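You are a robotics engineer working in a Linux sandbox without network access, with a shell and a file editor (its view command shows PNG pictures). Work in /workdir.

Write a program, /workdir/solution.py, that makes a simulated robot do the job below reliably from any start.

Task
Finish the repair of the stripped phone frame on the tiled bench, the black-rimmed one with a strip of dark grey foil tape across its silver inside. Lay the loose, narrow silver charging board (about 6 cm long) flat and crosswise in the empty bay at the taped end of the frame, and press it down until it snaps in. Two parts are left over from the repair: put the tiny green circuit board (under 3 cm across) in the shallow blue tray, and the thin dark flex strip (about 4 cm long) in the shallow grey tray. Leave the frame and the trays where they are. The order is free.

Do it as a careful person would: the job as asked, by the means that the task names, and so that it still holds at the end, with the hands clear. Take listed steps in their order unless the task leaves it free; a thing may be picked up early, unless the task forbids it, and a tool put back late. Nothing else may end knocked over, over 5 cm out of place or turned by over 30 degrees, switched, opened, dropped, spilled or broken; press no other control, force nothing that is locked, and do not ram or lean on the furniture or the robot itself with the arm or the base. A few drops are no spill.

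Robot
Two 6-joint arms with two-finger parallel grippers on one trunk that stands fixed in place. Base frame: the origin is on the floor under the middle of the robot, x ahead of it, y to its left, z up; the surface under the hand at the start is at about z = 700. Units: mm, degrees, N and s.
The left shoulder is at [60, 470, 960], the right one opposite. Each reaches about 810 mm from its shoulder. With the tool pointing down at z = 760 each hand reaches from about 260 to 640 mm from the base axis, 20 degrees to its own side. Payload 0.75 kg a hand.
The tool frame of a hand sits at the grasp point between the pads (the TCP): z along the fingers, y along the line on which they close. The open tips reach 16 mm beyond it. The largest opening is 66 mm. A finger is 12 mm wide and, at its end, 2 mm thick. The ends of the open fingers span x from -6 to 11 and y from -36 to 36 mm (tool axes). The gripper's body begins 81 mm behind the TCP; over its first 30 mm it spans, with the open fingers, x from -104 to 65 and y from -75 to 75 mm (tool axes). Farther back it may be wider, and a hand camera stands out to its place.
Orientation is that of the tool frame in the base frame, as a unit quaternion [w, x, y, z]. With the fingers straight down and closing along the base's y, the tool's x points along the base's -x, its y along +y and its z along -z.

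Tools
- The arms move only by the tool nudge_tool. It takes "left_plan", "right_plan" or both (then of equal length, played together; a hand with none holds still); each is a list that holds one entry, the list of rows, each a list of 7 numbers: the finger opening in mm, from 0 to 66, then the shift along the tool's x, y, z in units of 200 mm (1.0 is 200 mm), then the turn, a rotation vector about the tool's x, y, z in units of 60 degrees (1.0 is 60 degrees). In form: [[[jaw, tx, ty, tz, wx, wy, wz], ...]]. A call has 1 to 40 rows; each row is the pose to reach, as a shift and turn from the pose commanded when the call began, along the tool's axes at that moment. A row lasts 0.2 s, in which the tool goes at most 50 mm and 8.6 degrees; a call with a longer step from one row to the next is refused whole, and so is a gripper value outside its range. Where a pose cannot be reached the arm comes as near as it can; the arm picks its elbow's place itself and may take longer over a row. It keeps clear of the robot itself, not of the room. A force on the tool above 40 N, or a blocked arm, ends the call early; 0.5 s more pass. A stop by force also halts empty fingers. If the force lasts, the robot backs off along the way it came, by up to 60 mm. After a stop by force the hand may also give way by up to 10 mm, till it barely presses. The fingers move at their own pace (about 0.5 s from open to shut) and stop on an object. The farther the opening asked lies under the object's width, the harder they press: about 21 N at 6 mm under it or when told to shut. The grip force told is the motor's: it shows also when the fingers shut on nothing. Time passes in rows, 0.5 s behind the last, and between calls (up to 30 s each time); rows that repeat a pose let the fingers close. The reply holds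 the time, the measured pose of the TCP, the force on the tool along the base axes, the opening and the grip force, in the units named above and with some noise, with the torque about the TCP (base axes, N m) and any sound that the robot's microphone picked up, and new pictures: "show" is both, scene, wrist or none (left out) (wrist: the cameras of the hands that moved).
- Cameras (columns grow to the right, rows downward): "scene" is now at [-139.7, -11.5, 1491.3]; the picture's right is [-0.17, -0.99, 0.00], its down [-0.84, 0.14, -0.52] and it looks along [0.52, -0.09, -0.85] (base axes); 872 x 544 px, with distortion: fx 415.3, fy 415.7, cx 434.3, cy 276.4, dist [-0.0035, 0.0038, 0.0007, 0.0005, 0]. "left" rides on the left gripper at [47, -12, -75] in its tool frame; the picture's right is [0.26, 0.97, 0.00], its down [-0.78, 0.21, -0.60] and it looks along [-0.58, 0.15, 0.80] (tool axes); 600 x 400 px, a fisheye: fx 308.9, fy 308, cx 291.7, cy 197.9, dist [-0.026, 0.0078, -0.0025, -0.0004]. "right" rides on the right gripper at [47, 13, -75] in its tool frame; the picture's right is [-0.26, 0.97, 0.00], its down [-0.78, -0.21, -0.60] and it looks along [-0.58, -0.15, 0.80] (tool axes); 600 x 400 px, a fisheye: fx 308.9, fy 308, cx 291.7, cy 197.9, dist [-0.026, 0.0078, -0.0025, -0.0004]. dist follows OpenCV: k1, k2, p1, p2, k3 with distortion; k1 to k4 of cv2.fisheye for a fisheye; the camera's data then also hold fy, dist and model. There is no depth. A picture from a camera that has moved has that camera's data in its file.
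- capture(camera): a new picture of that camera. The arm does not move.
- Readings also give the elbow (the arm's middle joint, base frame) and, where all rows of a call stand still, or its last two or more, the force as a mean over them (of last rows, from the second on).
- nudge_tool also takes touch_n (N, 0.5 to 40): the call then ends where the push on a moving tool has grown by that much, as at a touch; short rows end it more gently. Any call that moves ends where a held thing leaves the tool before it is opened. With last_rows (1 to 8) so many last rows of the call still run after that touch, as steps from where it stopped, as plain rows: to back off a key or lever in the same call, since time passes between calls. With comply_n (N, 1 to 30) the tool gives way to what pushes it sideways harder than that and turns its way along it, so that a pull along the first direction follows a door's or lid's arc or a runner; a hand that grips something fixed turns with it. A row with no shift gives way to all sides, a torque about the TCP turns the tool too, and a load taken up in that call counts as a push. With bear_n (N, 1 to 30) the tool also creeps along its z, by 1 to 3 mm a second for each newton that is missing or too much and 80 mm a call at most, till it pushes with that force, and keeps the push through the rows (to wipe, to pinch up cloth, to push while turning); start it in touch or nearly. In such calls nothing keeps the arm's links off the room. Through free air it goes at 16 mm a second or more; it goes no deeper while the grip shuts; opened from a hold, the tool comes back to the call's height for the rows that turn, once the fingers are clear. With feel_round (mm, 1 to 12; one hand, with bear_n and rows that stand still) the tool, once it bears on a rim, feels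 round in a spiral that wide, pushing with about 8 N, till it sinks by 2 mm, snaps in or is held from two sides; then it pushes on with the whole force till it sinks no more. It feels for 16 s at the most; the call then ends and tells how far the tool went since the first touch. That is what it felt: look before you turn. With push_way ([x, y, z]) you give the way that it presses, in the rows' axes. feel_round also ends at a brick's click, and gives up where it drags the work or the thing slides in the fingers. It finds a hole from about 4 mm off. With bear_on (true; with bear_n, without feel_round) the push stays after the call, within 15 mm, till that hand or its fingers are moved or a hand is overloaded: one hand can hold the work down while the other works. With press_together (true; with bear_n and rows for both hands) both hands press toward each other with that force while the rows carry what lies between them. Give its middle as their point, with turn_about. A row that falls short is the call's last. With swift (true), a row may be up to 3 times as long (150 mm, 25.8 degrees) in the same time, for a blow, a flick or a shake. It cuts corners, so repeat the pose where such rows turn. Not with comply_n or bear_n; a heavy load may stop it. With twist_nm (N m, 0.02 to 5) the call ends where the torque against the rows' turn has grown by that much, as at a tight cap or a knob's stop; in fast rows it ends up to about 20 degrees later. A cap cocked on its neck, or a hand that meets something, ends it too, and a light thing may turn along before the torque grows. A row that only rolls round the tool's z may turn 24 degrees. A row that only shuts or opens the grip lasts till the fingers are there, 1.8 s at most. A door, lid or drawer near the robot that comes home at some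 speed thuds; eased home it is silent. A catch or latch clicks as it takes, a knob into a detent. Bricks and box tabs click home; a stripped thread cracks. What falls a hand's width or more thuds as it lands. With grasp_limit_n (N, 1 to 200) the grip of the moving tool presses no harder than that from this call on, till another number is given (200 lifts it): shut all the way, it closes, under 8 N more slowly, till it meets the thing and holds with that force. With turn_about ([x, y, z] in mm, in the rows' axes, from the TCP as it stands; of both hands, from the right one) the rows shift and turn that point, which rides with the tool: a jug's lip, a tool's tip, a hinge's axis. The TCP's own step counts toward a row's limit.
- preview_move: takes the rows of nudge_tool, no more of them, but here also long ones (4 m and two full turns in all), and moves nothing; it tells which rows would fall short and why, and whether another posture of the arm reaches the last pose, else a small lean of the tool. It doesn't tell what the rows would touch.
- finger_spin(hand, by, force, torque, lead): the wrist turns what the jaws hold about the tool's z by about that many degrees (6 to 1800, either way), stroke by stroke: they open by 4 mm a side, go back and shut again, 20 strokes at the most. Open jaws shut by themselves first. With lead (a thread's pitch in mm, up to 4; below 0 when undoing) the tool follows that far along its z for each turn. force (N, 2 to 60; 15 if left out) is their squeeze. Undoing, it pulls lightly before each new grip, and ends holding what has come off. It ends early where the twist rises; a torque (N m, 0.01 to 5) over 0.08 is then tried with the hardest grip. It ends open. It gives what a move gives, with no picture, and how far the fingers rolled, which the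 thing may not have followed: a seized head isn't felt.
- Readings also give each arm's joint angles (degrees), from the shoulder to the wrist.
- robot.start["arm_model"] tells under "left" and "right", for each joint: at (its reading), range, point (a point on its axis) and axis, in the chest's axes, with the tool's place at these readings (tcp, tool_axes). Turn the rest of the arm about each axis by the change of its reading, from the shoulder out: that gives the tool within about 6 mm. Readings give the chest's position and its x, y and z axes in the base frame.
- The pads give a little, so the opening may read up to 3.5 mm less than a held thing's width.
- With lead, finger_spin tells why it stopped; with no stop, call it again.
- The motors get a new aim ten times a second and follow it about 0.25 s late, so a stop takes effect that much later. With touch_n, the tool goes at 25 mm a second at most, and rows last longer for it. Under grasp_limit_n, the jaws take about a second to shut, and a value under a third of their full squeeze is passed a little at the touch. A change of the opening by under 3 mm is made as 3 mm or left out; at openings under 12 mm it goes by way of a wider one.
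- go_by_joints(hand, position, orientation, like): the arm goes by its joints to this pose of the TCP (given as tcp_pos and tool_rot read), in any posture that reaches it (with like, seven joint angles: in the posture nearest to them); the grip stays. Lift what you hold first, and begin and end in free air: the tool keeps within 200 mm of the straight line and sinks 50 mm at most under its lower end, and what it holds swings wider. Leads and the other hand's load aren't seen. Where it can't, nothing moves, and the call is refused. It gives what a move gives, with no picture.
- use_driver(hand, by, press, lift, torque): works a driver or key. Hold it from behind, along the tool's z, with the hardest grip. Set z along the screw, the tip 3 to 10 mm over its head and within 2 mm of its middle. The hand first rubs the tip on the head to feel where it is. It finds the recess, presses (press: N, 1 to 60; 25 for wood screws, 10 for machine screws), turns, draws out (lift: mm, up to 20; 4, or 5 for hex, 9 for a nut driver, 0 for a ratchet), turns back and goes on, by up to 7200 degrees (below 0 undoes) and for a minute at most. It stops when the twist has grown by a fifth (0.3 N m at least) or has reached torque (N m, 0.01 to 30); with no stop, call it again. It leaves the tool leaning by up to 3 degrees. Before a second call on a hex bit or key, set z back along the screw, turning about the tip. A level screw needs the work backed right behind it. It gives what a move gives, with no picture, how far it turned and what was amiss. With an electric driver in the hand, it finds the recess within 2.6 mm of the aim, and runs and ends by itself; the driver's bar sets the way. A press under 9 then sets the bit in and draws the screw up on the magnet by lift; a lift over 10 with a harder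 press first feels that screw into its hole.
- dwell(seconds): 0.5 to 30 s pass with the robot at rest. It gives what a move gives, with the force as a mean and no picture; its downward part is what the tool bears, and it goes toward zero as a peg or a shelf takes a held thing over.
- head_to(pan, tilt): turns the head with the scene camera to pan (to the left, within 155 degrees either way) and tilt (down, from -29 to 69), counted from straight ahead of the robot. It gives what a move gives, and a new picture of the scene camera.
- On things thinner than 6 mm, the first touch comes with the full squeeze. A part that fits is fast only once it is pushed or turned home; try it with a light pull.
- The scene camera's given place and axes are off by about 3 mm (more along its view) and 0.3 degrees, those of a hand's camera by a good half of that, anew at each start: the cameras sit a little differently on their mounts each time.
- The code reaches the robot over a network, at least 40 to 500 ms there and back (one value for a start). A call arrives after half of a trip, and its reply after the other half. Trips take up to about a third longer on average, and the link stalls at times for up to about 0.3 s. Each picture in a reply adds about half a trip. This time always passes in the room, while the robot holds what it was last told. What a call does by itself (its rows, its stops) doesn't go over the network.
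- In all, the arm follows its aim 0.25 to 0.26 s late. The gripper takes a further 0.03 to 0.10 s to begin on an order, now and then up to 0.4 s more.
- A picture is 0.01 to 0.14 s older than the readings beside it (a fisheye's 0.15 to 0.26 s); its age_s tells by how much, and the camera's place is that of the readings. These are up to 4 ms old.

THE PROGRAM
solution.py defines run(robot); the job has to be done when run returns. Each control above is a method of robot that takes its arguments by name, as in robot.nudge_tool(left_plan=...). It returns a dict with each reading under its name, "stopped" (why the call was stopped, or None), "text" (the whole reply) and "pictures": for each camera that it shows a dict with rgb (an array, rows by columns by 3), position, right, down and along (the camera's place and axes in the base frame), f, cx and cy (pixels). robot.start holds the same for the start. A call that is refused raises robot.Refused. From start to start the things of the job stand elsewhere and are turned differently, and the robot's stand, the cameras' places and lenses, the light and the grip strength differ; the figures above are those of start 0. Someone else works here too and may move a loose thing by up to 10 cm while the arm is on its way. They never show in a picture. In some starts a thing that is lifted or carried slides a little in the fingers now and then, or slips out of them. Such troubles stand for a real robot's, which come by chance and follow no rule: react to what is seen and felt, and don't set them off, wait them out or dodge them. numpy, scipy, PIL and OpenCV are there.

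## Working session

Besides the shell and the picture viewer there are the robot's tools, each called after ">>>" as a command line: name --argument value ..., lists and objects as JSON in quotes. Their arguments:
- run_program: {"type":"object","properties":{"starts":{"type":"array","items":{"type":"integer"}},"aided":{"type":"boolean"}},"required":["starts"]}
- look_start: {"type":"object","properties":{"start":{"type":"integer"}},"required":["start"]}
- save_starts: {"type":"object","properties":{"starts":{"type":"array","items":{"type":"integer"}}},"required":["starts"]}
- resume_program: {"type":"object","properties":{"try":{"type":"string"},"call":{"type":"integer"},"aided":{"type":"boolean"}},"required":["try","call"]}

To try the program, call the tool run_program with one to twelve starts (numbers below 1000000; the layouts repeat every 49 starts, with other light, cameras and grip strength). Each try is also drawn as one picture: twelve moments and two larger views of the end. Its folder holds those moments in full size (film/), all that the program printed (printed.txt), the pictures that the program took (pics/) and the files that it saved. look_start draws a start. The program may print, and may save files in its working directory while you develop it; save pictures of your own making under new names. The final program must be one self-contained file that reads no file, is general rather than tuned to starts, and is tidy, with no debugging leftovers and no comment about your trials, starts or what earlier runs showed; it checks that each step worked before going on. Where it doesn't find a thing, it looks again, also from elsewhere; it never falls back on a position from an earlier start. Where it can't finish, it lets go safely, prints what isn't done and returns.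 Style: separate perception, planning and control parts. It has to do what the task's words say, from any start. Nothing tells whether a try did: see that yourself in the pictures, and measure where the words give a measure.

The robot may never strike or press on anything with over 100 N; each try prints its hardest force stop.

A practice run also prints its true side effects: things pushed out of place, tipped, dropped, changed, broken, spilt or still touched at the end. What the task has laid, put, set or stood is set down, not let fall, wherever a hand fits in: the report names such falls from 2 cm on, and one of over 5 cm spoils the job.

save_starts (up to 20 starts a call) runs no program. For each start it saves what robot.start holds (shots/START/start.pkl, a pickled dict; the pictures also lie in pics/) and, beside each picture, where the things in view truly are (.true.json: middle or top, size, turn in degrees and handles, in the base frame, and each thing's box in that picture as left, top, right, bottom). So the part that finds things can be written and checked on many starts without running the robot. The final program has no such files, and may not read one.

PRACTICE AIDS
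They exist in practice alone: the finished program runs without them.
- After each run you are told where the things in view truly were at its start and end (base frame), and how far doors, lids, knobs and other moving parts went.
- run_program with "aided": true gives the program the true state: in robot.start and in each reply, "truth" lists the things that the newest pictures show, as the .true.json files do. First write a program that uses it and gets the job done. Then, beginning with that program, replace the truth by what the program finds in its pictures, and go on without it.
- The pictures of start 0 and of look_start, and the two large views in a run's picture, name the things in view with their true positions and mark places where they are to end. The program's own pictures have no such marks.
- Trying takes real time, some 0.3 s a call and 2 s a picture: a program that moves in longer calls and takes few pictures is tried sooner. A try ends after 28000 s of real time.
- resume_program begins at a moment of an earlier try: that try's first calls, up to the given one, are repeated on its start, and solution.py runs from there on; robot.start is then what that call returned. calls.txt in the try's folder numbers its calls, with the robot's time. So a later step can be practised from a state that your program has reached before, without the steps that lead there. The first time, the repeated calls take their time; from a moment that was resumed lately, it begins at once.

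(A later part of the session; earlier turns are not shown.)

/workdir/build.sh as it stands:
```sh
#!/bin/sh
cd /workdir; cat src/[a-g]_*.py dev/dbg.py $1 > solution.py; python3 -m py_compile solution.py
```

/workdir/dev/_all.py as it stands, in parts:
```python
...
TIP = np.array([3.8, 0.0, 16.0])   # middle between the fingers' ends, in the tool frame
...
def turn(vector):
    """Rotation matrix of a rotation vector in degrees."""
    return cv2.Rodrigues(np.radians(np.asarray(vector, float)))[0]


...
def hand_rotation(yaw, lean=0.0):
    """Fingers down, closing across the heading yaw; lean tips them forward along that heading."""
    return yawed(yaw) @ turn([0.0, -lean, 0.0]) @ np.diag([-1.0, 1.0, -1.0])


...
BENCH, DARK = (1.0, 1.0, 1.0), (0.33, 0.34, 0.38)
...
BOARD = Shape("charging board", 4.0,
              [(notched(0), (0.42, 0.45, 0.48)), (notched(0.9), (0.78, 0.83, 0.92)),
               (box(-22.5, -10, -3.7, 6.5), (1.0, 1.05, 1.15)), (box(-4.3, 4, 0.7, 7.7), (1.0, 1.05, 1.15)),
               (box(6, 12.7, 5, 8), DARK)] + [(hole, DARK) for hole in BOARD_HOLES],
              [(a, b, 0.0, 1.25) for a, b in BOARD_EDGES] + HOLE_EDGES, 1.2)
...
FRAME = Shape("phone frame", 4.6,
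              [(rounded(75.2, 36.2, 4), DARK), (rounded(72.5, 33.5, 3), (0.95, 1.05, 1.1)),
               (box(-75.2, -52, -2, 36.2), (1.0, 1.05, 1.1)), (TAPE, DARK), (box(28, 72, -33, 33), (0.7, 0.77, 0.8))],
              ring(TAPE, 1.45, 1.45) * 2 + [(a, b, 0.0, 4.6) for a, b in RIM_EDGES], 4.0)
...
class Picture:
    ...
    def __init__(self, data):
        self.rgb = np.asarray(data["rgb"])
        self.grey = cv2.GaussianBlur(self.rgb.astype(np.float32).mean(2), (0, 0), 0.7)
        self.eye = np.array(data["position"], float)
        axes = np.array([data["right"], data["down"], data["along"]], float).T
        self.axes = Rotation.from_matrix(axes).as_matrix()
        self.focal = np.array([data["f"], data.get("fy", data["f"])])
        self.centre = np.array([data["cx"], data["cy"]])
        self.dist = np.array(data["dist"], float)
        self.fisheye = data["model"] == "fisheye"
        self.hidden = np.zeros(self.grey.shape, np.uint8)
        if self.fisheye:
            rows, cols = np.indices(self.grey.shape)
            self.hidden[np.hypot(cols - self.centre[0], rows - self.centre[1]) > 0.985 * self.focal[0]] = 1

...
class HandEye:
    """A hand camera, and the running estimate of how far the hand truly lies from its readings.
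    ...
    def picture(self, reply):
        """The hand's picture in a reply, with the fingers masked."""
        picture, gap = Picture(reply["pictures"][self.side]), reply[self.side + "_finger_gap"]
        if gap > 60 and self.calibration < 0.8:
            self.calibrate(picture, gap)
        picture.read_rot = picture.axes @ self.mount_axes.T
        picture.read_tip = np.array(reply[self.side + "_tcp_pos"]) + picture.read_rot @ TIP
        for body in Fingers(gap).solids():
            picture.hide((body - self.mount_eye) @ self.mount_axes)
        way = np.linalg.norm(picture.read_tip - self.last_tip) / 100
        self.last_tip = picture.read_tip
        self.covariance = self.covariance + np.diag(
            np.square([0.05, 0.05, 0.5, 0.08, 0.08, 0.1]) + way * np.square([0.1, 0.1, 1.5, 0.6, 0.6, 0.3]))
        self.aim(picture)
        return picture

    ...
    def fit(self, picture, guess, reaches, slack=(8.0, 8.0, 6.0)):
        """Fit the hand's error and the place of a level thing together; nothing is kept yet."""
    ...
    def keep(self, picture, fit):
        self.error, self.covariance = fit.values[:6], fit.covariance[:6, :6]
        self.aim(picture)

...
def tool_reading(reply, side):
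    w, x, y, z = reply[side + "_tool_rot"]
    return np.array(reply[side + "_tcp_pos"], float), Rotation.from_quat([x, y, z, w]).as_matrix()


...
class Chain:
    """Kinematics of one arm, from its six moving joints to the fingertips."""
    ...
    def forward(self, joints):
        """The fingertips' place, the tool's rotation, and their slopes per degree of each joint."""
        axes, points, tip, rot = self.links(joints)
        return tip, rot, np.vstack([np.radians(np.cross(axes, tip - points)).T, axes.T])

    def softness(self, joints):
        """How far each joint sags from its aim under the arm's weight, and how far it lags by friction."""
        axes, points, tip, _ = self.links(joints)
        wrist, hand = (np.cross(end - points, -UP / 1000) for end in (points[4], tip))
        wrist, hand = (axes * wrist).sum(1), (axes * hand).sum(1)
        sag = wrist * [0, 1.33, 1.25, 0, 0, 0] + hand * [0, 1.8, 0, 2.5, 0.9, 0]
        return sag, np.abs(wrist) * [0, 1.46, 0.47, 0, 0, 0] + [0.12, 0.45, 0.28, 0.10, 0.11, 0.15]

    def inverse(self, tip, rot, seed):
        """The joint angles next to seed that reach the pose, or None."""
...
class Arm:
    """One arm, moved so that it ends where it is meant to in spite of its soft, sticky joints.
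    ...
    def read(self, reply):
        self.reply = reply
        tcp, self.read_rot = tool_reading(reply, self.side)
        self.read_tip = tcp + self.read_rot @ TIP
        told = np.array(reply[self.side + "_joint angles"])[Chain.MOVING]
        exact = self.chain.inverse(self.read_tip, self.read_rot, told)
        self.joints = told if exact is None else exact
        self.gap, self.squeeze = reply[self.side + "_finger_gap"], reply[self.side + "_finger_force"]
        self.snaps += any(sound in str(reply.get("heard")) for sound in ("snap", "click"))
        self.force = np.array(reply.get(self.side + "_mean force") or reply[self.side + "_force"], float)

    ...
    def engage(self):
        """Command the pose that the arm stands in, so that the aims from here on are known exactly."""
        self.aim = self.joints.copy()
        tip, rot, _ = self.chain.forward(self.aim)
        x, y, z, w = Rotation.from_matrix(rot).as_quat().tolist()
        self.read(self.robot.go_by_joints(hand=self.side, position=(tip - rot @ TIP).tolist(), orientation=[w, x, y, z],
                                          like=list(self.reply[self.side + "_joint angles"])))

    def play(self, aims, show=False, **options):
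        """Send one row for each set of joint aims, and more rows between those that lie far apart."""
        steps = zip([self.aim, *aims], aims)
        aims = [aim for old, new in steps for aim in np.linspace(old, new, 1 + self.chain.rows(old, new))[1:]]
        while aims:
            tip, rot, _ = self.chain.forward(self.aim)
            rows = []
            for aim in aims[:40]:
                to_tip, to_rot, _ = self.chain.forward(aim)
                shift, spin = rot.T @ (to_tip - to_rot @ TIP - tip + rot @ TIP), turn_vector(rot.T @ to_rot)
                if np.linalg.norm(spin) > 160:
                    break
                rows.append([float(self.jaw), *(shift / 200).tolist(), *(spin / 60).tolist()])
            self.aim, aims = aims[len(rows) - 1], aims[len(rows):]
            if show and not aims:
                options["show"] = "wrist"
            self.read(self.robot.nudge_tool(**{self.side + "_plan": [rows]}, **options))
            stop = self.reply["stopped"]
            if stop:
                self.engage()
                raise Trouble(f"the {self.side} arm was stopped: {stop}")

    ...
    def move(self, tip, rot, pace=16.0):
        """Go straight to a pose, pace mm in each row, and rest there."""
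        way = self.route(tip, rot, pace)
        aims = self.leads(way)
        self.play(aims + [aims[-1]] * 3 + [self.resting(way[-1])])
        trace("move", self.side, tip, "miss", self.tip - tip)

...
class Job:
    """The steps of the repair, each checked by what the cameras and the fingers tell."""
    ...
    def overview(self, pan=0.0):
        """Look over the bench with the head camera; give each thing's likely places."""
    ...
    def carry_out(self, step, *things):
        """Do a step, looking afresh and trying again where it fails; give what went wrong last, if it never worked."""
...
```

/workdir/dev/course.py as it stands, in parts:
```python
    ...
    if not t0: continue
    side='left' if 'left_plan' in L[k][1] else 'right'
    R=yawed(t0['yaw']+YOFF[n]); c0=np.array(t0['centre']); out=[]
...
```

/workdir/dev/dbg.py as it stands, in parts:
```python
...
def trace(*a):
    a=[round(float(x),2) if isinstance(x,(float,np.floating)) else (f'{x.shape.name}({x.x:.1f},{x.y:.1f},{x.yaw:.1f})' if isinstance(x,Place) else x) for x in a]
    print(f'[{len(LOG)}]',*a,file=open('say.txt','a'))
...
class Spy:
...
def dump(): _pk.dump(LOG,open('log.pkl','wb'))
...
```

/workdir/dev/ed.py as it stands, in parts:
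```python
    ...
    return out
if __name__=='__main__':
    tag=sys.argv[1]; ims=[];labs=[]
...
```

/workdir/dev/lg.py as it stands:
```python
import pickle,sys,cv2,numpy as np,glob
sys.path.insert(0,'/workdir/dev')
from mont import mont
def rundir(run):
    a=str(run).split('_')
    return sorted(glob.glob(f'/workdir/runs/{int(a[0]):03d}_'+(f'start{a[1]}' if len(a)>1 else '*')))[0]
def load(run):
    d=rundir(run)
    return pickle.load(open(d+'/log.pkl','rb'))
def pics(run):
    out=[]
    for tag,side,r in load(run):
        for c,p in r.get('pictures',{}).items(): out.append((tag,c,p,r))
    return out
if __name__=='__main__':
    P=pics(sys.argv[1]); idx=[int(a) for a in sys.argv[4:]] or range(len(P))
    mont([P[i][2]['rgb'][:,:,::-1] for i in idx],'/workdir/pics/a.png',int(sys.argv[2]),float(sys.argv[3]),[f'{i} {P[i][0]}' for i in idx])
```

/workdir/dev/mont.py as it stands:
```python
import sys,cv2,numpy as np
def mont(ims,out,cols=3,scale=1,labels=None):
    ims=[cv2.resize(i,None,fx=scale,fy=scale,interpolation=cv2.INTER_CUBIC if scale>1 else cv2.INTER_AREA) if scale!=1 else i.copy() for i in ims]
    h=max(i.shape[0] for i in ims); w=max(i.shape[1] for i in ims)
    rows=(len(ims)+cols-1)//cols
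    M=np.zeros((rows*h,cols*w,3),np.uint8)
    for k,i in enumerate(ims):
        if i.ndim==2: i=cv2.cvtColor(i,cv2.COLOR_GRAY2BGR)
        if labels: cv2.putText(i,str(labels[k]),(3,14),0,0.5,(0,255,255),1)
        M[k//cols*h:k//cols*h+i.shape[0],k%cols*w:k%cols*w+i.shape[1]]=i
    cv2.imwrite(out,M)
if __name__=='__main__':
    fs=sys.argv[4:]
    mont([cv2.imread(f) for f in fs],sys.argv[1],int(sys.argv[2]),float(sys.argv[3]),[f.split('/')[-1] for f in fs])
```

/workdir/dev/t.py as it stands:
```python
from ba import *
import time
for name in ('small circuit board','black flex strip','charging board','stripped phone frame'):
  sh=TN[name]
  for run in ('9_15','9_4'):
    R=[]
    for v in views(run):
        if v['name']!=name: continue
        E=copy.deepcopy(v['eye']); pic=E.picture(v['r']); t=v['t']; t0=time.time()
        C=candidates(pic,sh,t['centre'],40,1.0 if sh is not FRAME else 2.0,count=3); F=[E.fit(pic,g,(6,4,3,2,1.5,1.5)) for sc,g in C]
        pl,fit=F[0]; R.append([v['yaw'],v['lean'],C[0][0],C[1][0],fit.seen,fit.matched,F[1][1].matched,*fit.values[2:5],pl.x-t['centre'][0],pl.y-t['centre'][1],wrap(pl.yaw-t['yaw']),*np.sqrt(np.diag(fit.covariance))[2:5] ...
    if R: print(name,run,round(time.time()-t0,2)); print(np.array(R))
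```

```bash
cd /workdir/dev && cat > jr.py <<'EOF'
# replay of aims: per call joint aims (all rows) and resulting joints
from S import *
def replay(run):
    L=load(run); st=L[0][2]; C={s:Chain(s,st) for s in('left','right')}
    def q(s,r):
        tcp,rot=tool_reading(r,s); told=np.array(r[s+'_joint angles'])[Chain.MOVING]
        e=C[s].inverse(tcp+rot@TIP,rot,told); return told if e is None else e
    Q={s:q(s,st) for s in C}; P={}; out=[]
    for i,(n,kw,r) in enumerate(L[1:],1):
        if n=='go_by_joints':
            w,x,y,z=kw['orientation']; P[kw['hand']]=(np.array(kw['position']),Rotation.from_quat([x,y,z,w]).as_matrix())
        if n=='nudge_tool':
            s='left' if 'left_plan' in kw else 'right'; p,R=P[s]; rows=np.array(kw[s+'_plan'][0]); A=[]; seed=Q[s]
            for row in rows:
                p2,R2=p+R@row[1:4]*200,R@turn(row[4:]*60); a=C[s].inverse(p2+R2@TIP,R2,seed); seed=seed if a is None else a; A.append(seed)
            P[s]=(p2,R2); q1=q(s,r)
            out.append(dict(i=i+1,s=s,A=np.array(A),q0=Q[s],q1=q1,z=r[s+'_tcp_pos'][2],t=r['time'],C=C[s],F=np.array(r[s+'_force']),M=np.array(r[s+'_moment']),stop=r['stopped']))
        for s in C: Q[s]=q(s,r)
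    return out
if __name__=='__main__':
    for c in replay(sys.argv[1]):
        if int(sys.argv[2])<=c['i']<=int(sys.argv[3]) and len(c['A'])>1:
            sag,lag=c['C'].softness(c['q1']); lead=c['A'][-2]-c['A'][-1]; tgt=c['A'][-1]+sag
            print(c['i'],len(c['A']),'want',tgt-c['q0'],'got',c['q1']-c['q0'],'held/lag',(c['A'][-2]+sag-c['q1'])/lag)
    print(lag)
EOF
python3 jr.py 030_4 22 72 | sed 's/  */ /g'
```

```text
23 13 want [ 2.7 11.54 -26.65 -1.65 16.51 -4.05] got [ 2.7 11.31 -26.31 -1.72 16.35 -4.14] held/lag [ 1.02 1.18 -1.84 -0.33 2.46 -0.42]
25 8 want [-0.39 0.24 1.92 1.55 -3.3 0.83] got [-0.27 0.11 2.42 1.56 -3.47 0.97] held/lag [-2.05 1.11 -0.24 0.94 0.48 0.08]
27 7 want [-0.18 0.61 -0.1 0.32 -0.91 -0.57] got [-0.12 0.23 -0.14 0.56 -0.9 -0.68] held/lag [-1.54 1.31 -0.9 -1.37 -1.07 -0.3 ]
29 7 want [-0.1 0.42 0.07 -0.15 -0.16 -0.16] got [-0.03 -0.08 0.28 -0.01 -0.06 -0.13] held/lag [-1.3 1.16 0.23 -2.17 -1.64 -0.94]
30 7 want [-0.07 0.46 -0.09 -0.11 -0.23 -0.1 ] got [-0.02 0.14 -0.08 -0.13 -0.54 -0.16] held/lag [-1.31 1.11 -0.78 -0.61 1.96 -0.4 ]
31 7 want [-0.05 0.25 0.13 0.02 0.14 0.02] got [ 0.02 -0.03 0.15 -0.04 0.57 0.08] held/lag [-1.28 1.08 0.7 0.79 -3.22 -0.15]
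32 7 want [-0.07 0.35 -0.17 0.02 -0.26 -0.02] got [-0.06 0.58 -1.09 0.07 0.55 -0.17] held/lag [-1.11 0.77 1.54 -0.13 -8.09 0.64]
33 7 want [-0.05 0.05 0.33 -0.02 -0.14 0.08] got [ 0.01 0. 0.12 -0.11 0.31 0.25] held/lag [-1.37 0.75 1.28 0.73 -4.84 -0.35]
34 7 want [-0.03 0.07 0.13 0.01 -0.36 -0.04] got [-0.04 -0. 0.16 0.03 -0.13 -0.24] held/lag [-0.55 1.11 0.67 -0.15 -2.91 0.89]
35 7 want [-0.01 0.03 0.07 0.05 -0.34 0.08] got [-0.01 0.05 0.3 0.11 -0.58 0.01] held/lag [-0.16 0.62 0.17 0.1 1.29 1.21]
36 7 want [-0. -0.15 0.05 -0.01 -0.08 0.04] got [ 0.02 -0.06 0.08 0.01 -0.01 -0.15] held/lag [-0.16 -0.82 0.66 -0.32 -1.62 1.8 ]
38 7 want [-0. -0.13 0.12 0.04 -0.21 0.17] got [-0.05 -0.07 0.29 0.2 -0.31 -0.05] held/lag [ 0.43 -0.8 0.33 -1.15 0.2 2.22]
39 7 want [ 0.04 -0.16 0.04 -0.07 -0.13 0.15] got [ 0.07 -0.07 0.06 -0.27 -0.04 0.06] held/lag [ 0.13 -0.92 0.48 1.31 -1.72 1.46]
40 7 want [-0. -0.11 0.01 0.1 -0.14 0.17] got [-0.04 -0.2 0.37 0.22 -0.37 -0.05] held/lag [ 0.31 -0.87 -0.75 -0.51 1.14 2.42]
41 7 want [ 0.02 -0.02 -0.09 -0.02 -0.07 0.14] got [-0.04 0.02 -0.19 -0.16 0.14 0.08] held/lag [ 0.78 -0.32 -0.5 1.05 -2.96 1.49]
42 7 want [ 0.08 0.01 -0.02 0.06 -0.09 0.14] got [ 0.01 -0.02 -0.06 0.02 -0.04 0.01] held/lag [ 1.37 0.17 -0.11 1.16 -1.54 2.02]
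43 7 want [ 0.06 0.04 0.04 0.04 -0.05 0.13] got [ 0.04 -0.03 -0.02 0.02 -0.07 0.02] held/lag [ 1.16 0.53 0.64 0.83 -0.82 1.94]
44 7 want [ 0.03 0.05 0.08 0.02 -0.01 0.12] got [ 0.02 -0.01 0.49 0. -0.27 0.12] held/lag [ 0.5 0.86 -0.18 0.48 2.17 1.23]
45 7 want [ 0.02 -0.05 -0.18 0.01 -0.01 0.04] got [ 0.02 0.06 -0.43 -0.12 0.13 -0.03] held/lag [ 0.43 -0.67 -0.1 1.52 -1.5 1.21]
47 7 want [-0.05 -0.12 0.33 0.11 0.02 0.37] got [ 0.01 -0.12 0.11 0.05 0.22 0.41] held/lag [-1.03 -0.76 1.29 1.39 -1.52 0.5 ]
48 7 want [-0.03 0.01 0.18 -0.01 -0.15 0.14] got [ 0.02 0.06 -0.2 -0.06 0.22 0.41] held/lag [-0.89 -0.01 1.7 0.45 -4.11 -1.06]
49 7 want [-0.02 0.01 0.23 -0.06 -0.2 -0.07] got [-0.01 -0.05 0.02 -0.16 0.12 0.01] held/lag [-0.47 0.16 1.35 0.1 -3.74 -1.25]
50 7 want [-0. 0.07 0.17 0.04 -0.28 -0.04] got [-0.02 0.02 0.08 0. -0.09 0.05] held/lag [ 0.15 1. 1.18 0.89 -2.69 -1.18]
52 7 want [ 0.02 0.01 0.25 0.03 -0.25 -0.08] got [ 0.01 -0.07 0.02 0.1 0.19 -0.03] held/lag [ 0.4 0.13 1.32 -0.32 -4.75 -1.13]
53 7 want [ 0. 0.1 0.19 -0.03 -0.38 -0.09] got [ 0.01 0.02 0.08 -0.22 -0.25 0.01] held/lag [-0.02 0.91 1.12 1.46 -2.05 -1.51]
54 7 want [ 0.02 0.02 0.21 0.11 -0.26 -0.05] got [ 0. -0.05 0.52 0.1 -0.1 -0.01] held/lag [ 0.44 0.49 0.18 0.9 -2.34 -1.13]
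55 7 want [ 0.01 -0. -0.11 0.07 -0.37 -0.09] got [-0.02 -0.07 -0.44 0.15 -0.27 -0.17] held/lag [ 0.44 -0.07 0.07 -0.12 -1.96 -0.47]
56 7 want [ 0.01 0.07 0.31 -0.01 -0.08 -0. ] got [ 0.05 0.02 0.48 -0.07 -0.05 0.12] held/lag [-0.17 0.79 0.33 0.46 -1.29 -0.85]
57 7 want [-0.02 -0.02 -0.02 0.02 -0.2 -0.07] got [-0.03 -0.02 0.05 0.27 -0.44 -0.22] held/lag [-0.1 -0.23 -0.38 -2.21 1.05 -0.15]
58 7 want [-0.02 -0.07 0.11 -0.1 0.03 -0.01] got [ 0.02 -0.12 0.28 -0.2 0.15 0.05] held/lag [-0.64 -0.81 0.33 0.21 -0.64 -0.44]
59 7 want [-0.02 0.03 -0.13 0.02 -0.16 -0. ] got [-0.01 -0.02 -0.16 0.07 -0.16 -0.05] held/lag [-0.39 0.35 -0.66 -0.13 -0.81 0.29]
61 7 want [-0.1 -0.18 0.56 0.06 -0.01 0.32] got [-0.02 -0.12 0.63 0.07 -0.53 0.18] held/lag [-1.44 -0.8 0.57 0.71 4.52 1.67]
62 7 want [-0.06 -0.23 0.3 0.01 0.08 0.18] got [ 0.01 -0.17 0.33 0.05 0.2 0.07] held/lag [-1.45 -0.9 0.68 -0.41 -0.38 1.52]
63 7 want [-0.07 -0.08 0.02 -0.04 -0.18 0.12] got [ 0.02 -0.06 -0.32 -0.28 0.06 0.54] held/lag [-1.69 -0.87 1.13 1.99 -2.91 -1.89]
64 7 want [-0.03 0.03 0.21 0.02 -0.1 -0.1 ] got [-0.05 0.06 -0.11 0.13 0.08 -0.11] held/lag [-0.22 0.26 1.65 -0.89 -2.4 -0.65]
65 7 want [-0. -0. 0.26 -0.04 -0.11 -0.06] got [ 0.01 -0.05 0.11 -0.27 -0.1 0.15] held/lag [-0.19 -0.01 1.33 1.71 -0.88 -2.27]
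66 7 want [ 0.02 0.02 0.21 0.1 -0.08 -0.09] got [-0.03 -0. 0.03 0.04 -0.14 -0.07] held/lag [ 0.76 0.2 1.49 1.42 -0.43 -1.11]
67 7 want [ 0.05 -0.01 0.23 0.1 -0.01 -0.07] got [ 0.04 -0.05 0.69 -0.01 -0.31 0.13] held/lag [ 0.76 -0.08 0.02 1.91 2.49 -2.33]
68 7 want [ 0.03 -0.1 -0.15 0.1 -0.06 -0.16] got [ 0.03 -0.02 -0.19 0.04 -0.02 -0.06] held/lag [ 0.36 -0.92 -0.64 1.52 -1.4 -1.82]
70 7 want [ 0. -0.27 0.39 0.12 0.09 -0.09] got [-0.05 -0.1 0.33 0.19 0.28 -0.23] held/lag [ 0.46 -0.89 0.9 0.09 -1.05 0.21]
71 7 want [ 0.01 -0.17 0.09 0.06 -0.21 -0.02] got [ 0.02 -0.02 -0.08 0.01 -0.02 0.02] held/lag [ 0.14 -0.97 1.16 1.23 -2.53 -0.45]
72 9 want [-0.01 0.78 0.65 0.14 -1.18 -0.25] got [ 0. 0.09 0.15 0.02 -0.7 -0.09] held/lag [-0.11 0.56 1.26 1.15 -4.33 -1.06]
[0.12 1.23 0.4 0.1 0.11 0.15]
```

```bash
cd /workdir/dev && cat > jr2.py <<'EOF'
from jr import *
for run in sys.argv[1:]:
    X=[];Y=[]
    for c in replay(run):
        if c['z']<724 or c['z']>800: continue
        sag,lag=c['C'].softness(c['q1']); J=c['C'].forward(c['q1'])[2].copy()
        tip,rot,_=c['C'].forward(c['q1'])
        M=c['M']+np.cross(-(rot@TIP)/1000,c['F'])
        tau=np.degrees(J[:3].T@c['F'])/1000+J[3:].T@M
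        X.append(-tau); Y.append(c['A'][-1]+sag-c['q1'])
    X=np.array(X);Y=np.array(Y)
    print(run,len(X))
    for j in range(6):
        p=np.polyfit(X[:,j],Y[:,j],1); print('  q',j,'slope %.2f off %.2f'%tuple(p),'sdY %.3f resid %.3f'%(Y[:,j].std(),(Y[:,j]-np.polyval(p,X[:,j])).std()), 'sdtau %.2f'%X[:,j].std())
EOF
python3 jr2.py 030_4 030_3
```

```text
030_4 83
  q 0 slope 0.03 off -0.01 sdY 0.059 resid 0.058 sdtau 0.40
  q 1 slope -0.01 off 0.05 sdY 0.158 resid 0.158 sdtau 1.62
  q 2 slope 0.02 off 0.01 sdY 0.250 resid 0.243 sdtau 3.11
  q 3 slope 0.18 off 0.00 sdY 0.108 resid 0.105 sdtau 0.16
  q 4 slope 0.04 off -0.04 sdY 0.212 resid 0.201 sdtau 1.76
  q 5 slope -0.35 off 0.01 sdY 0.154 resid 0.154 sdtau 0.04
030_3 40
  q 0 slope 0.03 off 0.00 sdY 0.061 resid 0.061 sdtau 0.28
  q 1 slope 0.01 off 0.10 sdY 0.239 resid 0.239 sdtau 1.18
  q 2 slope 0.05 off -0.00 sdY 0.210 resid 0.171 sdtau 2.35
  q 3 slope -0.20 off 0.02 sdY 0.120 resid 0.117 sdtau 0.12
  q 4 slope -0.02 off 0.04 sdY 0.141 resid 0.138 sdtau 1.23
  q 5 slope 1.64 off -0.03 sdY 0.233 resid 0.222 sdtau 0.04
```

```bash
cd /workdir && cat > dev/e19.py <<'EOF'
def run(robot):
    robot=Spy(robot)
    try:
        A=Arm(robot,'left'); A.engage()
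        A.move(np.array([450.,70,790]),hand_rotation(90,-10),20)
        for d in ([0,0,-1],[0,0,1],[1,0,0],[-1,0,0],[0,1,0]):
            for k in range(22):
                step=np.linalg.solve(A.chain.forward(A.joints)[2],np.r_[np.array(d)*(1.0 if k>3 else 3.0),0,0,0])
                t0,q0=A.tip,A.joints
                A.play([A.aim+step]*4)
                trace(d,k,'step',step,'got',A.joints-q0,'tip',A.tip-t0)
    finally: dump()
EOF
./build.sh dev/e19.py
```

```text
(no output)
```

>>> run_program --starts '[4]' --aided true

```text
start 4: the program ran to its end; ended at 155 s after 112 calls; force stops 0; side effects: none; picture: runs/031_start4/film.png
truly, at the start (base frame, mm): stripped phone frame middle [446.0, 4.0, 703.0], turned -97.0 degrees; small circuit board middle [446.0, 303.0, 701.0], turned 100.0 degrees; board tray top [541.0, 210.0, 702.0], turned 91.0 degrees; black flex strip middle [407.0, -140.0, 701.0], turned -104.0 degrees; scrap tray top [534.0, -223.0, 702.0], turned -12.0 degrees; blue board tray middle [541.0, 210.0, 712.0], turned 91.0 degrees; charging board middle [420.0, 130.0, 702.0], turned -90.0 degrees; foil tape strip middle [435.0, 44.0, 702.0], turned -97.0 degrees; foil tape tail middle [455.0, 41.0, 702.0], turned to -0.2 degrees (shut 0.0, open 100.0); foil tape tail middle [471.0, 39.0, 702.0], turned to 0.2 degrees (shut 0.0, open 100.0); empty red can middle [616.0, 454.0, 768.0], turned -132.0 degrees; grey scrap tray middle [534.0, -223.0, 712.0], turned -12.0 degrees; white backlight panel middle [717.0, 326.0, 713.0], turned -128.0 degrees; small ivory phone shell middle [729.0, 301.0, 709.0], turned -95.0 degrees; half-peeled display middle [742.0, 354.0, 712.0], turned -122.0 degrees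; white tablet back cover middle [731.0, 372.0, 707.0], turned -89.0 degrees
truly, at the end (base frame, mm): stripped phone frame middle [446.0, 4.0, 703.0], turned -97.0 degrees; small circuit board middle [446.0, 303.0, 701.0], turned 100.0 degrees; board tray top [541.0, 210.0, 702.0], turned 91.0 degrees; black flex strip middle [407.0, -140.0, 701.0], turned -104.0 degrees; scrap tray top [534.0, -223.0, 702.0], turned -12.0 degrees; charging board middle [420.0, 130.0, 702.0], turned -90.0 degrees; foil tape strip middle [435.0, 44.0, 702.0], turned -97.0 degrees; foil tape tail middle [455.0, 41.0, 702.0], turned to -0.2 degrees (shut 0.0, open 100.0); foil tape tail middle [471.0, 39.0, 702.0], turned to 0.2 degrees (shut 0.0, open 100.0); blue board tray middle [541.0, 210.0, 712.0], turned 91.0 degrees; grey scrap tray middle [534.0, -223.0, 712.0], turned -12.0 degrees; small ivory phone shell middle [729.0, 301.0, 709.0], turned -95.0 degrees; white backlight panel middle [717.0, 326.0, 713.0], turned -128.0 degrees; black phone back cover middle [759.0, 267.0, 702.0], turned -52.0 degrees; empty red can middle [616.0, 454.0, 768.0], turned -132.0 degrees; half-peeled display middle [742.0, 354.0, 712.0], turned -122.0 degrees
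truly, parts that move: foil tape tail turns from 0 (shut) to 100 (open) degrees: -0.2 at the start, -0.2 to -0.2 on the way, -0.2 at the end; foil tape tail turns from 0 (shut) to 100 (open) degrees: 0.2 at the start, 0.2 to 0.2 on the way, 0.2 at the end
```

```bash
cd /workdir && grep step runs/031_start4/say.txt | sed -e 's/  */ /g' -e 's/^\[[0-9]*\] //' | awk 'NR<=22 || (NR>44 && NR<=66) || NR>96' | cut -c1-150
```

```text
[0, 0, -1] 0 step [-0. 0.27 0.1 0.03 -0.37 -0.06] got [-0.01 0.05 -0.15 -0.01 0.09 0.01] tip [ 0.3 -0.2 0.2]
[0, 0, -1] 1 step [-0. 0.27 0.1 0.03 -0.37 -0.06] got [-0.02 0. 0.01 0.09 -0.7 -0.11] tip [ 1.93 -1.63 0.26]
[0, 0, -1] 2 step [-0. 0.27 0.1 0.03 -0.37 -0.07] got [-0.06 -0.03 0.07 0.06 -0.37 -0.12] tip [ 1.17 -0.36 0.13]
[0, 0, -1] 3 step [-0. 0.27 0.1 0.03 -0.37 -0.07] got [-0.03 0.13 -0. 0.06 -0.34 -0.26] tip [ 0.83 -0.44 -1.08]
[0, 0, -1] 4 step [-0. 0.09 0.03 0.01 -0.12 -0.02] got [-0.09 0.09 0.08 0.03 -0.15 -0.13] tip [ 0.5 0.7 -1.2]
[0, 0, -1] 5 step [-0. 0.09 0.03 0.01 -0.12 -0.02] got [-0.01 0.05 -0.02 0. -0.03 -0.01] tip [ 0.1 0. -0.4]
[0, 0, -1] 6 step [-0. 0.09 0.03 0.01 -0.12 -0.02] got [ 0.07 0.33 -0.05 -0.18 0.03 0.3 ] tip [-0.73 0.48 -3.04]
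[0, 0, -1] 7 step [-0. 0.09 0.03 0.01 -0.12 -0.02] got [-0.01 -0.06 0.18 0.04 -0.34 -0.06] tip [ 0.34 -0.24 -0.18]
[0, 0, -1] 8 step [-0. 0.09 0.03 0.01 -0.12 -0.02] got [-0.02 0.23 -0.09 0.02 -0.13 -0.05] tip [ 0.4 -0.1 -1.7]
[0, 0, -1] 9 step [-0. 0.09 0.03 0.01 -0.12 -0.02] got [-0.05 0.02 0.03 0.17 -0.13 -0.31] tip [ 0.18 -0.24 -0.18]
[0, 0, -1] 10 step [-0. 0.09 0.03 0.01 -0.12 -0.02] got [ 0.02 0.05 -0.03 -0.02 0.09 0.03] tip [-0.32 0.12 -0.41]
[0, 0, -1] 11 step [-0. 0.09 0.03 0.01 -0.12 -0.02] got [-0.01 0.09 -0.09 -0.01 0.11 -0. ] tip [-0.02 0.22 -0.51]
[0, 0, -1] 12 step [-0. 0.09 0.03 0.01 -0.12 -0.02] got [-0.02 0.08 0.18 0.06 -0.48 -0.1 ] tip [ 0.44 -0.24 -1.48]
[0, 0, -1] 13 step [-0. 0.09 0.03 0.01 -0.12 -0.02] got [-0.01 0.22 -0.14 -0.02 0.14 0.01] tip [-0.24 0.34 -1.52]
[0, 0, -1] 14 step [-0. 0.1 0.02 0.01 -0.12 -0.02] got [ 0.02 0.03 0.13 -0.1 -0.41 0.19] tip [ 0.68 -0.22 -0.79]
[0, 0, -1] 15 step [-0. 0.1 0.02 0.01 -0.12 -0.02] got [ 0.03 -0.01 0.13 0.01 -0.12 0.01] tip [-0.4 0. -0.5]
[0, 0, -1] 16 step [-0. 0.1 0.02 0.01 -0.12 -0.02] got [ 0.01 0.19 -0.05 0.01 -0.14 -0.02] tip [ 0.1 -0.2 -1.5]
[0, 0, -1] 17 step [-0. 0.1 0.02 0.01 -0.12 -0.02] got [ 0. 0.04 0.01 0. -0.05 -0.01] tip [ 0. 0. -0.4]
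[0, 0, -1] 18 step [-0. 0.1 0.02 0.01 -0.12 -0.02] got [ 0. 0.15 0.03 0.02 -0.18 -0.03] tip [ 0. 0. -1.5]
[0, 0, -1] 19 step [-0. 0.1 0.02 0.01 -0.12 -0.02] got [-0.02 0.08 0.08 0.02 -0.15 -0.05] tip [ 0. 0.2 -1.1]
[0, 0, -1] 20 step [-0. 0.1 0.02 0.01 -0.12 -0.02] got [ 0.02 0.16 -0.01 0.01 -0.16 0.07] tip [ 0.01 -0.2 -1.4 ]
[0, 0, -1] 21 step [-0. 0.1 0.02 0.01 -0.12 -0.02] got [ 0.01 0.05 0.03 0.01 -0.19 0.07] tip [ 0.23 -0.32 -0.49]
[1, 0, 0] 0 step [-0.22 0.44 -0.87 -0.01 0.45 -0.15] got [-0.01 0. -0.92 -0.07 0.81 0.06] tip [ 1.82 -1.62 4.41]
[1, 0, 0] 1 step [-0.22 0.45 -0.88 -0.01 0.45 -0.15] got [-0.2 -0.06 -0.84 0.02 0.34 -0.05] tip [ 4.12 -1.31 4.85]
[1, 0, 0] 2 step [-0.22 0.46 -0.9 -0.01 0.46 -0.15] got [-0.24 0.01 -0.57 0.13 0.36 -0.07] tip [ 2.74 -0.06 2.83]
[1, 0, 0] 3 step [-0.22 0.47 -0.91 -0.01 0.46 -0.15] got [-0.24 0.09 -1.24 -0.12 0.7 -0.14] tip [ 4.9 -0.97 5.33]
[1, 0, 0] 4 step [-0.07 0.16 -0.31 -0. 0.16 -0.05] got [-0.11 0.03 -0.29 0.01 0.16 -0.08] tip [1.42 0.08 1.21]
[1, 0, 0] 5 step [-0.07 0.16 -0.31 -0. 0.16 -0.05] got [-0.12 0.01 -0.38 0. 0.27 -0.08] tip [1.62 0.08 1.81]
[1, 0, 0] 6 step [-0.07 0.16 -0.31 -0. 0.16 -0.05] got [-0.02 -0.03 0.04 0.02 -0.11 -0.03] tip [ 0.32 -0.12 0.21]
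[1, 0, 0] 7 step [-0.07 0.16 -0.31 -0. 0.16 -0.05] got [-0.02 0.02 -0.2 0. 0.06 -0.01] tip [ 0.72 -0.42 0.81]
[1, 0, 0] 8 step [-0.07 0.16 -0.32 -0. 0.16 -0.05] got [-0.06 0.19 -0.34 -0. 0.16 -0.04] tip [ 1. -0.1 -0.1]
[1, 0, 0] 9 step [-0.07 0.16 -0.32 -0. 0.16 -0.05] got [-0.12 0.23 -0.32 -0.01 0.22 -0.1 ] tip [ 1.08 0.62 -0.71]
[1, 0, 0] 10 step [-0.07 0.17 -0.32 -0. 0.16 -0.05] got [-0.08 0.27 -0.6 0. 0.22 -0.04] tip [ 1.82 -0.62 0.41]
[1, 0, 0] 11 step [-0.07 0.17 -0.32 -0. 0.16 -0.05] got [-0.04 0.32 -0.39 -0. 0.08 -0.03] tip [ 1. -0.4 -1.1]
[1, 0, 0] 12 step [-0.07 0.17 -0.33 -0. 0.17 -0.05] got [-0.02 0.14 -0.54 -0.04 0.52 0.06] tip [ 0.68 -0.28 1.29]
[1, 0, 0] 13 step [-0.07 0.17 -0.33 -0. 0.17 -0.05] got [-0.15 0. 0.01 0.04 -0.1 -0.17] tip [1.22 0.78 0.01]
[1, 0, 0] 14 step [-0.07 0.17 -0.33 -0. 0.17 -0.05] got [-0.04 0.23 -0.29 0. 0.06 -0.03] tip [ 0.8 -0.2 -0.8]
[1, 0, 0] 15 step [-0.07 0.17 -0.33 -0. 0.17 -0.05] got [-0.05 0.23 -0.61 -0.02 0.38 0.01] tip [ 1.3 -0.5 0.8]
[1, 0, 0] 16 step [-0.07 0.17 -0.34 -0. 0.17 -0.04] got [-0.14 0.08 -0.13 0.01 0.07 -0.14] tip [ 1.1 0.8 -0.1]
[1, 0, 0] 17 step [-0.07 0.17 -0.34 -0. 0.17 -0.04] got [-0.01 0.04 -0.1 -0. 0.06 0. ] tip [ 0.2 -0.1 0.1]
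[1, 0, 0] 18 step [-0.07 0.18 -0.34 -0. 0.17 -0.04] got [-0.05 0.25 -0.38 -0. 0.14 -0.03] tip [ 1. -0.2 -0.5]
[1, 0, 0] 19 step [-0.07 0.18 -0.34 -0. 0.17 -0.04] got [-0.05 0.24 -0.47 -0.01 0.23 -0.02] tip [ 1.1 -0.3 0. ]
[1, 0, 0] 20 step [-0.07 0.18 -0.35 -0. 0.17 -0.04] got [-0.17 0.18 -0.39 0.01 0.23 -0.14] tip [1.7 0.7 0.2]
[1, 0, 0] 21 step [-0.07 0.18 -0.35 -0. 0.18 -0.04] got [-0.04 0.23 -0.48 -0.01 0.24 0. ] tip [ 1. -0.4 0.1]
[0, 1, 0] 8 step [-0.08 -0.13 0.25 0.02 -0.11 -0.11] got [-0.1 -0.15 0.3 0.02 -0.13 -0.13] tip [0. 1.2 0. ]
[0, 1, 0] 9 step [-0.08 -0.13 0.25 0.02 -0.11 -0.11] got [-0.1 -0.07 0.05 0.01 0.03 -0.1 ] tip [0.5 0.8 0.4]
[0, 1, 0] 10 step [-0.08 -0.13 0.24 0.02 -0.11 -0.11] got [-0.03 -0.3 0.57 0.03 -0.26 -0.08] tip [-1. 1.2 0.1]
[0, 1, 0] 11 step [-0.08 -0.12 0.24 0.02 -0.11 -0.11] got [-0.14 -0.13 0.26 0.03 -0.1 -0.17] tip [0.3 1.4 0. ]
[0, 1, 0] 12 step [-0.08 -0.12 0.24 0.02 -0.1 -0.11] got [-0.14 -0.14 0.25 0.16 -0.07 -0.23] tip [-0.02 1.08 0.21]
[0, 1, 0] 13 step [-0.08 -0.12 0.24 0.02 -0.1 -0.11] got [-0.1 -0.06 0.08 0.01 -0. -0.1 ] tip [0.4 0.8 0.2]
[0, 1, 0] 14 step [-0.08 -0.12 0.24 0.02 -0.1 -0.11] got [-0.02 -0.04 0.04 0. 0. -0.02] tip [0. 0.2 0.2]
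[0, 1, 0] 15 step [-0.08 -0.12 0.24 0.02 -0.1 -0.11] got [-0.11 -0.26 0.53 -0.07 -0.38 -0.12] tip [ 0.14 1.7 -0.1 ]
[0, 1, 0] 16 step [-0.08 -0.12 0.24 0.02 -0.1 -0.11] got [-0.1 -0.06 0.16 0.14 0.04 -0.09] tip [-0.34 0.9 -0.2 ]
[0, 1, 0] 17 step [-0.08 -0.12 0.23 0.02 -0.1 -0.11] got [-0.02 -0.4 0.69 -0.08 -0.41 -0.03] tip [-0.76 1.4 0.4 ]
[0, 1, 0] 18 step [-0.08 -0.12 0.23 0.02 -0.1 -0.11] got [-0.08 -0.03 0.03 0.01 0.01 -0.08] tip [0.4 0.6 0.1]
[0, 1, 0] 19 step [-0.08 -0.12 0.23 0.02 -0.1 -0.11] got [-0.11 -0.04 0.02 0.01 0.04 -0.11] tip [0.6 0.8 0.3]
[0, 1, 0] 20 step [-0.09 -0.12 0.23 0.02 -0.1 -0.11] got [-0.1 -0.12 0.3 0.13 -0.03 -0.1 ] tip [-0.64 1.2 -0.3 ]
[0, 1, 0] 21 step [-0.09 -0.12 0.23 0.02 -0.1 -0.11] got [-0.12 -0.08 0.14 0.02 -0.04 -0.14] tip [0.4 1.1 0.1]
```

```bash
cd /workdir/dev && cat > rp.py <<'EOF'
# replay a logged run through the current sources (only valid while the calls stay the same)
from S import *
import S
class End(BaseException): pass
class Fake:
    class Refused(Exception): pass
    def __init__(s,run): s.L=load(run); s.start=s.L[0][2]; s.i=0
    def __getattr__(s,n):
        def g(**kw):
            s.i+=1
            if s.i>=len(s.L) or s.L[s.i][0]!=n: raise End(s.i,n)
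            return s.L[s.i][2]
        return g
for n in ('tr','tinfo','terr'): setattr(S._m,n,lambda *a:'')
if __name__=='__main__':
    R=Fake(sys.argv[1]); keep=HandEye.keep
    def k2(self,picture,fit):
        keep(self,picture,fit)
        print(R.i+1,self.side,'err',self.error,'sd',np.sqrt(np.diag(self.covariance))[2:],'m %.2f'%fit.matched,end=' ')
        self.last=picture
        print()
    HandEye.keep=k2
    loc=HandEye.locate
    def l2(self,picture,known,radius,free,ground=BENCH):
        p=loc(self,picture,known,radius,free,ground)
        if p is not None and len(p.shape.spots):
            C=self.covariance; self.covariance=np.diag(np.square([1,1,8,8,8,1.])); q,f=self.fit(picture,p,(3,2,1.5,1.5)); self.covariance=C
            print('      free',p.shape.name[:6],f.values[2:5],'sd',np.sqrt(np.diag(f.covariance))[2:5],'m %.2f'%f.matched)
        return p
    HandEye.locate=l2
    try:
        job=Job(R); job.overview(); job.carry_out(job.fit_board,BOARD,FRAME)
    except End as e: print('end',e)
EOF
python3 rp.py 030_0 | sed 's/  */ /g' | head -20;  python3 rp.py 030_4 | sed 's/  */ /g' | head -20
```

```text
9 left err [-0.02 -0. -6.42 1.88 -2.85 -0.33] sd [0.35 1.46 0.84 2.7 ] m 0.87 
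 free chargi [-6.42 2.21 -3.19] sd [0.36 1.59 0.86] m 0.86
12 left err [-0.03 -0.02 -5.84 2.24 -3.06 -0.56] sd [0.19 1. 0.54 2.47] m 0.92 
 free chargi [-5.67 2.9 -3.8 ] sd [0.2 1.34 0.75] m 0.87
14 left err [-0.03 -0.02 -5.69 2.08 -2.97 -0.56] sd [0.21 0.91 0.47 2.28] m 0.82 
 free chargi [-5.61 1.36 -2.94] sd [0.28 1.94 0.81] m 0.79
17 left err [-0.03 -0.02 -5.63 1.87 -2.99 -0.69] sd [0.17 0.83 0.4 2.14] m 0.91 
 free chargi [-5.65 1.35 -3.05] sd [0.24 1.75 0.7 ] m 0.89
25 left err [-0.04 -0.01 -1.89 2.51 -3.01 -0.48] sd [0.38 0.85 0.5 1.93] m 0.79 
 free phone [-1.44 4.68 -2.55] sd [0.47 1.43 0.72] m 0.90
27 left err [-0.03 -0.01 -1.71 3.07 -2.85 -0.38] sd [0.27 0.72 0.39 1.79] m 0.78 
 free phone [-1.51 4.58 -2.62] sd [0.34 1.1 0.55] m 0.91
29 left err [-0.03 -0.04 -1.7 3.52 -2.75 -0.38] sd [0.22 0.57 0.34 1.67] m 0.90 
 free phone [-1.63 4.34 -2.64] sd [0.32 0.9 0.51] m 0.86
38 left err [-0.04 -0.05 -2.04 3.87 -2.65 -0.32] sd [0.2 0.48 0.27 1.58] m 0.84 
 free phone [-1.83 4.51 -2.49] sd [0.29 0.79 0.4 ] m 0.87
53 left err [-0.05 -0.03 -1.5 3.55 -2.43 -0.41] sd [2.72 0.94 1.32 1.63] m 0.73 
 free chargi [-1.88 3.3 -0.28] sd [7.27 2.52 4.49] m 0.76
end (58, 'nudge_tool')
9 left err [-0.02 0.02 -2.02 -1.28 -2.15 -0.34] sd [0.26 1.63 0.93 2.71] m 0.93 
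 free chargi [-2.03 -2.1 -2.56] sd [0.27 1.91 0.97] m 0.92
11 left err [-0.01 0.02 -1.38 -1.21 -2.1 -0.58] sd [0.2 1.03 0.59 2.47] m 0.91 
 free chargi [-1.35 -1.14 -2.07] sd [0.21 1.31 0.75] m 0.91
13 left err [-0.01 0.01 -1.08 -1.32 -2.06 -0.58] sd [0.19 0.93 0.48 2.29] m 0.87 
 free chargi [-1.04 -1.38 -2.02] sd [0.26 1.92 0.74] m 0.87
18 left err [-0.01 0.01 -1.25 -1.35 -2.02 -0.57] sd [0.18 0.85 0.41 2.14] m 0.82 
 free chargi [-1.37 -2.02 -1.78] sd [0.25 1.86 0.72] m 0.83
24 left err [-0.02 -0.01 -1.74 0.18 -2. -0.65] sd [0.29 0.48 0.6 1.96] m 0.93 
 free phone [-1.4 0.85 -2.03] sd [0.38 0.57 1.24] m 0.86
26 left err [-0.01 -0.02 -1.97 0.45 -1.9 -0.66] sd [0.24 0.38 0.53 1.8 ] m 0.90 
 free phone [-1.81 0.81 -1.7 ] sd [0.31 0.52 0.94] m 0.91
28 left err [-0.02 -0.02 -1.92 0.52 -1.89 -0.67] sd [0.2 0.31 0.47 1.69] m 0.86 
 free phone [-1.88 0.64 -1.84] sd [0.3 0.46 0.92] m 0.87
37 left err [-0.01 -0.02 -1.77 0.61 -1.76 -0.67] sd [0.19 0.27 0.43 1.59] m 0.82 
 free phone [-1.72 0.82 -1.44] sd [0.28 0.4 0.8 ] m 0.85
46 left err [-0.01 -0.03 -1.68 0.58 -1.69 -0.69] sd [0.17 0.23 0.39 1.51] m 0.88 
 free phone [-1.75 0.51 -1.55] sd [0.27 0.36 0.8 ] m 0.91
51 left err [-0. -0.03 -1.74 0.59 -1.67 -0.71] sd [0.17 0.21 0.36 1.44] m 0.85 
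 free phone [-1.71 0.65 -1.61] sd [0.29 0.37 0.86] m 0.78
```

```bash
cd /workdir/dev && grep -A12 "^\[53\]" ../runs/030_start0/say.txt | cut -c1-200 | head -12; python3 - <<'EOF'
from S import *
L=load('030_0')
ims=[L[i][2]['pictures']['left']['rgb'][:,:,::-1] for i in (28,37,52,55)]
mont(ims,'/workdir/pics/a.png',2,1.0,['29','38','53','56'])
EOF
```

```text
[53] likeness charging board [(0.43, 513, 107, 21), (0.41, 620, 77, 7), (0.39, 494, 100, 21), (0.39, 513, 107, 199)]
[53] locate 0 charging board(513.5,105.8,21.0) seen 0.67 matched 0.73 [-1.5   3.55 -2.43] [2.72 0.94 1.32]
[53] found charging board(513.5,105.8,21.0) err(73.5,106.8,-67)
[53] PLAN 18.12 False Hold(side='left', grip=Grip(x=0.0, y=4.0, z=1.3, yaw=90.0, width=8.2, depth=2.7, cost=0.0), flip=0.0, lean=-15) charging board(426.5,2.9,90.0)
[54] move left [512.04 109.49 770.  ] miss [-0.61 -0.28  0.89]
[55] move left [512.04 109.49 742.57] miss [ 0.13 -0.05  1.11]
[56] likeness charging board [(0.47, 479, -12, 96), (0.45, 479, -11, 278), (0.39, 583, 83, 10), (0.38, 488, 23, 7)]
[56] locate 0 charging board(583.5,82.9,8.2) seen 0.39 matched 0.5 [-1.5   3.55 -2.42] [3.14 1.11 1.45]
[56] TROUBLE Lost('the charging board is not where it was')
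[57] move left [512.37 109.54 870.  ] miss [-1.21 -1.32 -0.01]
[58] move left [ 380.  260. 1040.] miss [0.25 1.61 0.29]
```

View /workdir/pics/a.png

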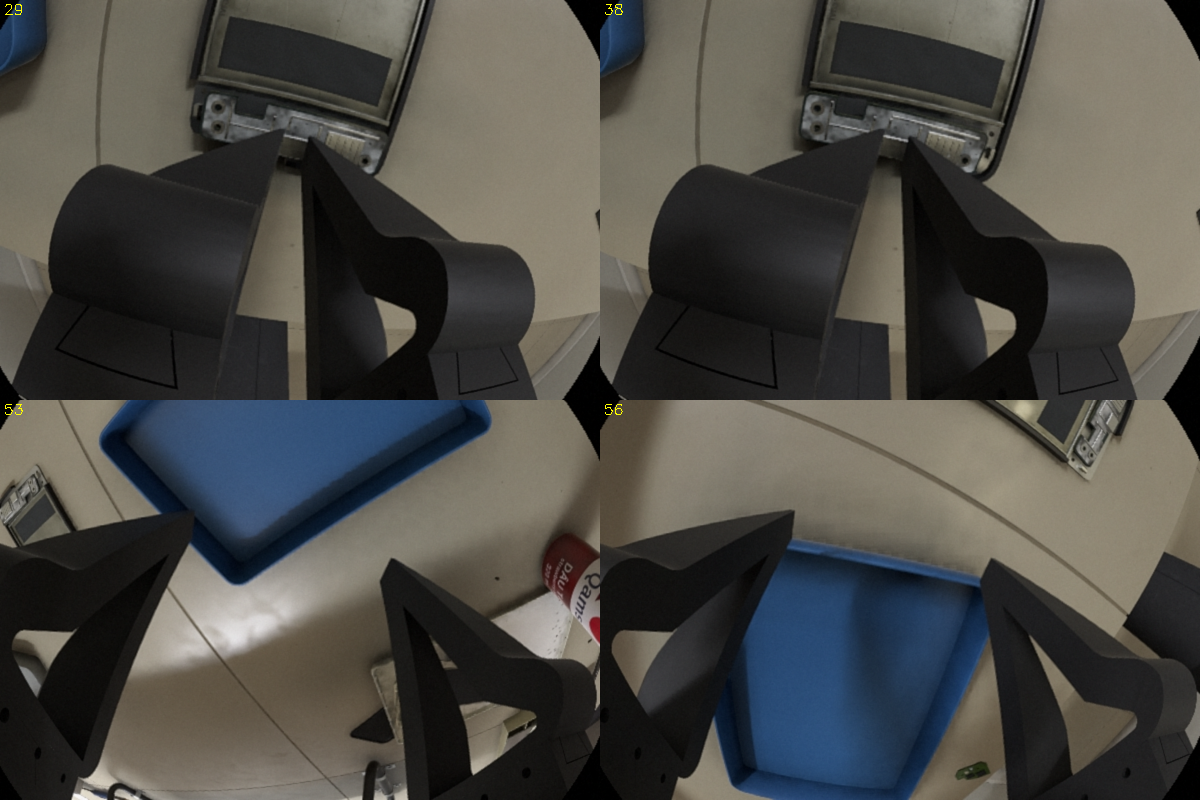

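```bash
cd /workdir && cat runs/02[0-9]_*/say.txt runs/030_*/say.txt runs/01[5-9]_*/say.txt 2>/dev/null | grep -A1 "likeness charging" | grep -v '^--' | paste - - | sed -e 's/np.float64(\([^)]*\))/\1/g' | awk '{for(i=1;i<=NF;i++) if($i=="matched") m=$(i+1); else if ($i=="seen") s=$(i+1); print $5,s,m}' | tr -d '[(,' | sort -n | tr '\n' ';'; python3 dev/t.py 2>&1 | head -0; head -30 dev/t4.py
```

```text
0.36 1.0 0.24;0.43 0.67 0.73;0.43 0.72 0.43;0.47 0.39 0.5;0.53 0.84 0.35;0.54 0.72 0.91;0.54 0.75 0.83;0.56 0.72 0.82;0.56 0.73 0.83;0.56 1.0 0.87;0.57 0.73 0.88;0.57 0.8 0.84;0.58 0.74 0.87;0.58 0.79 0.88;0.59 0.76 0.78;0.59 0.8 0.89;0.6 0.74 0.82;0.6 0.8 0.84;0.6 1.0 0.86;0.62 0.82 0.58;0.62 1.0 0.88;0.62 1.0 0.91;0.62 1.0 0.92;0.65 1.0 0.83;0.65 1.0 0.91;0.67 1.0 0.9;0.68 1.0 0.93;from S import *
import time
for s in range(20):
    st,T=shot(s); W=World(); ch={k:Chain(k,st) for k in ('left','right')}
    for n,sh in TN.items():
        t=T.get(n); W.places[sh]=Place(sh,*t['centre'][:2],t['yaw']+YOFF.get(n,0))
    b=W.places[BOARD]; W.cans=[Place(CAN,b.x+196,b.y+324,0)]; o=[]; t0=time.time()
    for part,goals,ig in ((STRIP,tray_goals(STRIP,W.places[GREY_TRAY]),()),(GREEN,tray_goals(GREEN,W.places[BLUE_TRAY]),()),(BOARD,[(0,bay_place(W.places[FRAME]))],(FRAME,))):
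        p=plan_transfer(W,ch,W.places[part],goals,ig)
        if p is None: o.append('NONE'); continue
        h,g=p; c=ch[h.side]
        o.append(f'{h.side[0]} g{GRIPS[part].index(h.grip)} lean{h.lean:3d} {c.stretch(*h.pose(W.places[part])):.0f}/{c.stretch(*h.pose(g)):.0f} q6 {c.posture(*h.pose(W.places[part]))[5]:4.0f}/{c.posture(*h.pose(g))[5]:4.0f}')
    print(s,' | '.join(o),round(time.time()-t0,1))
```

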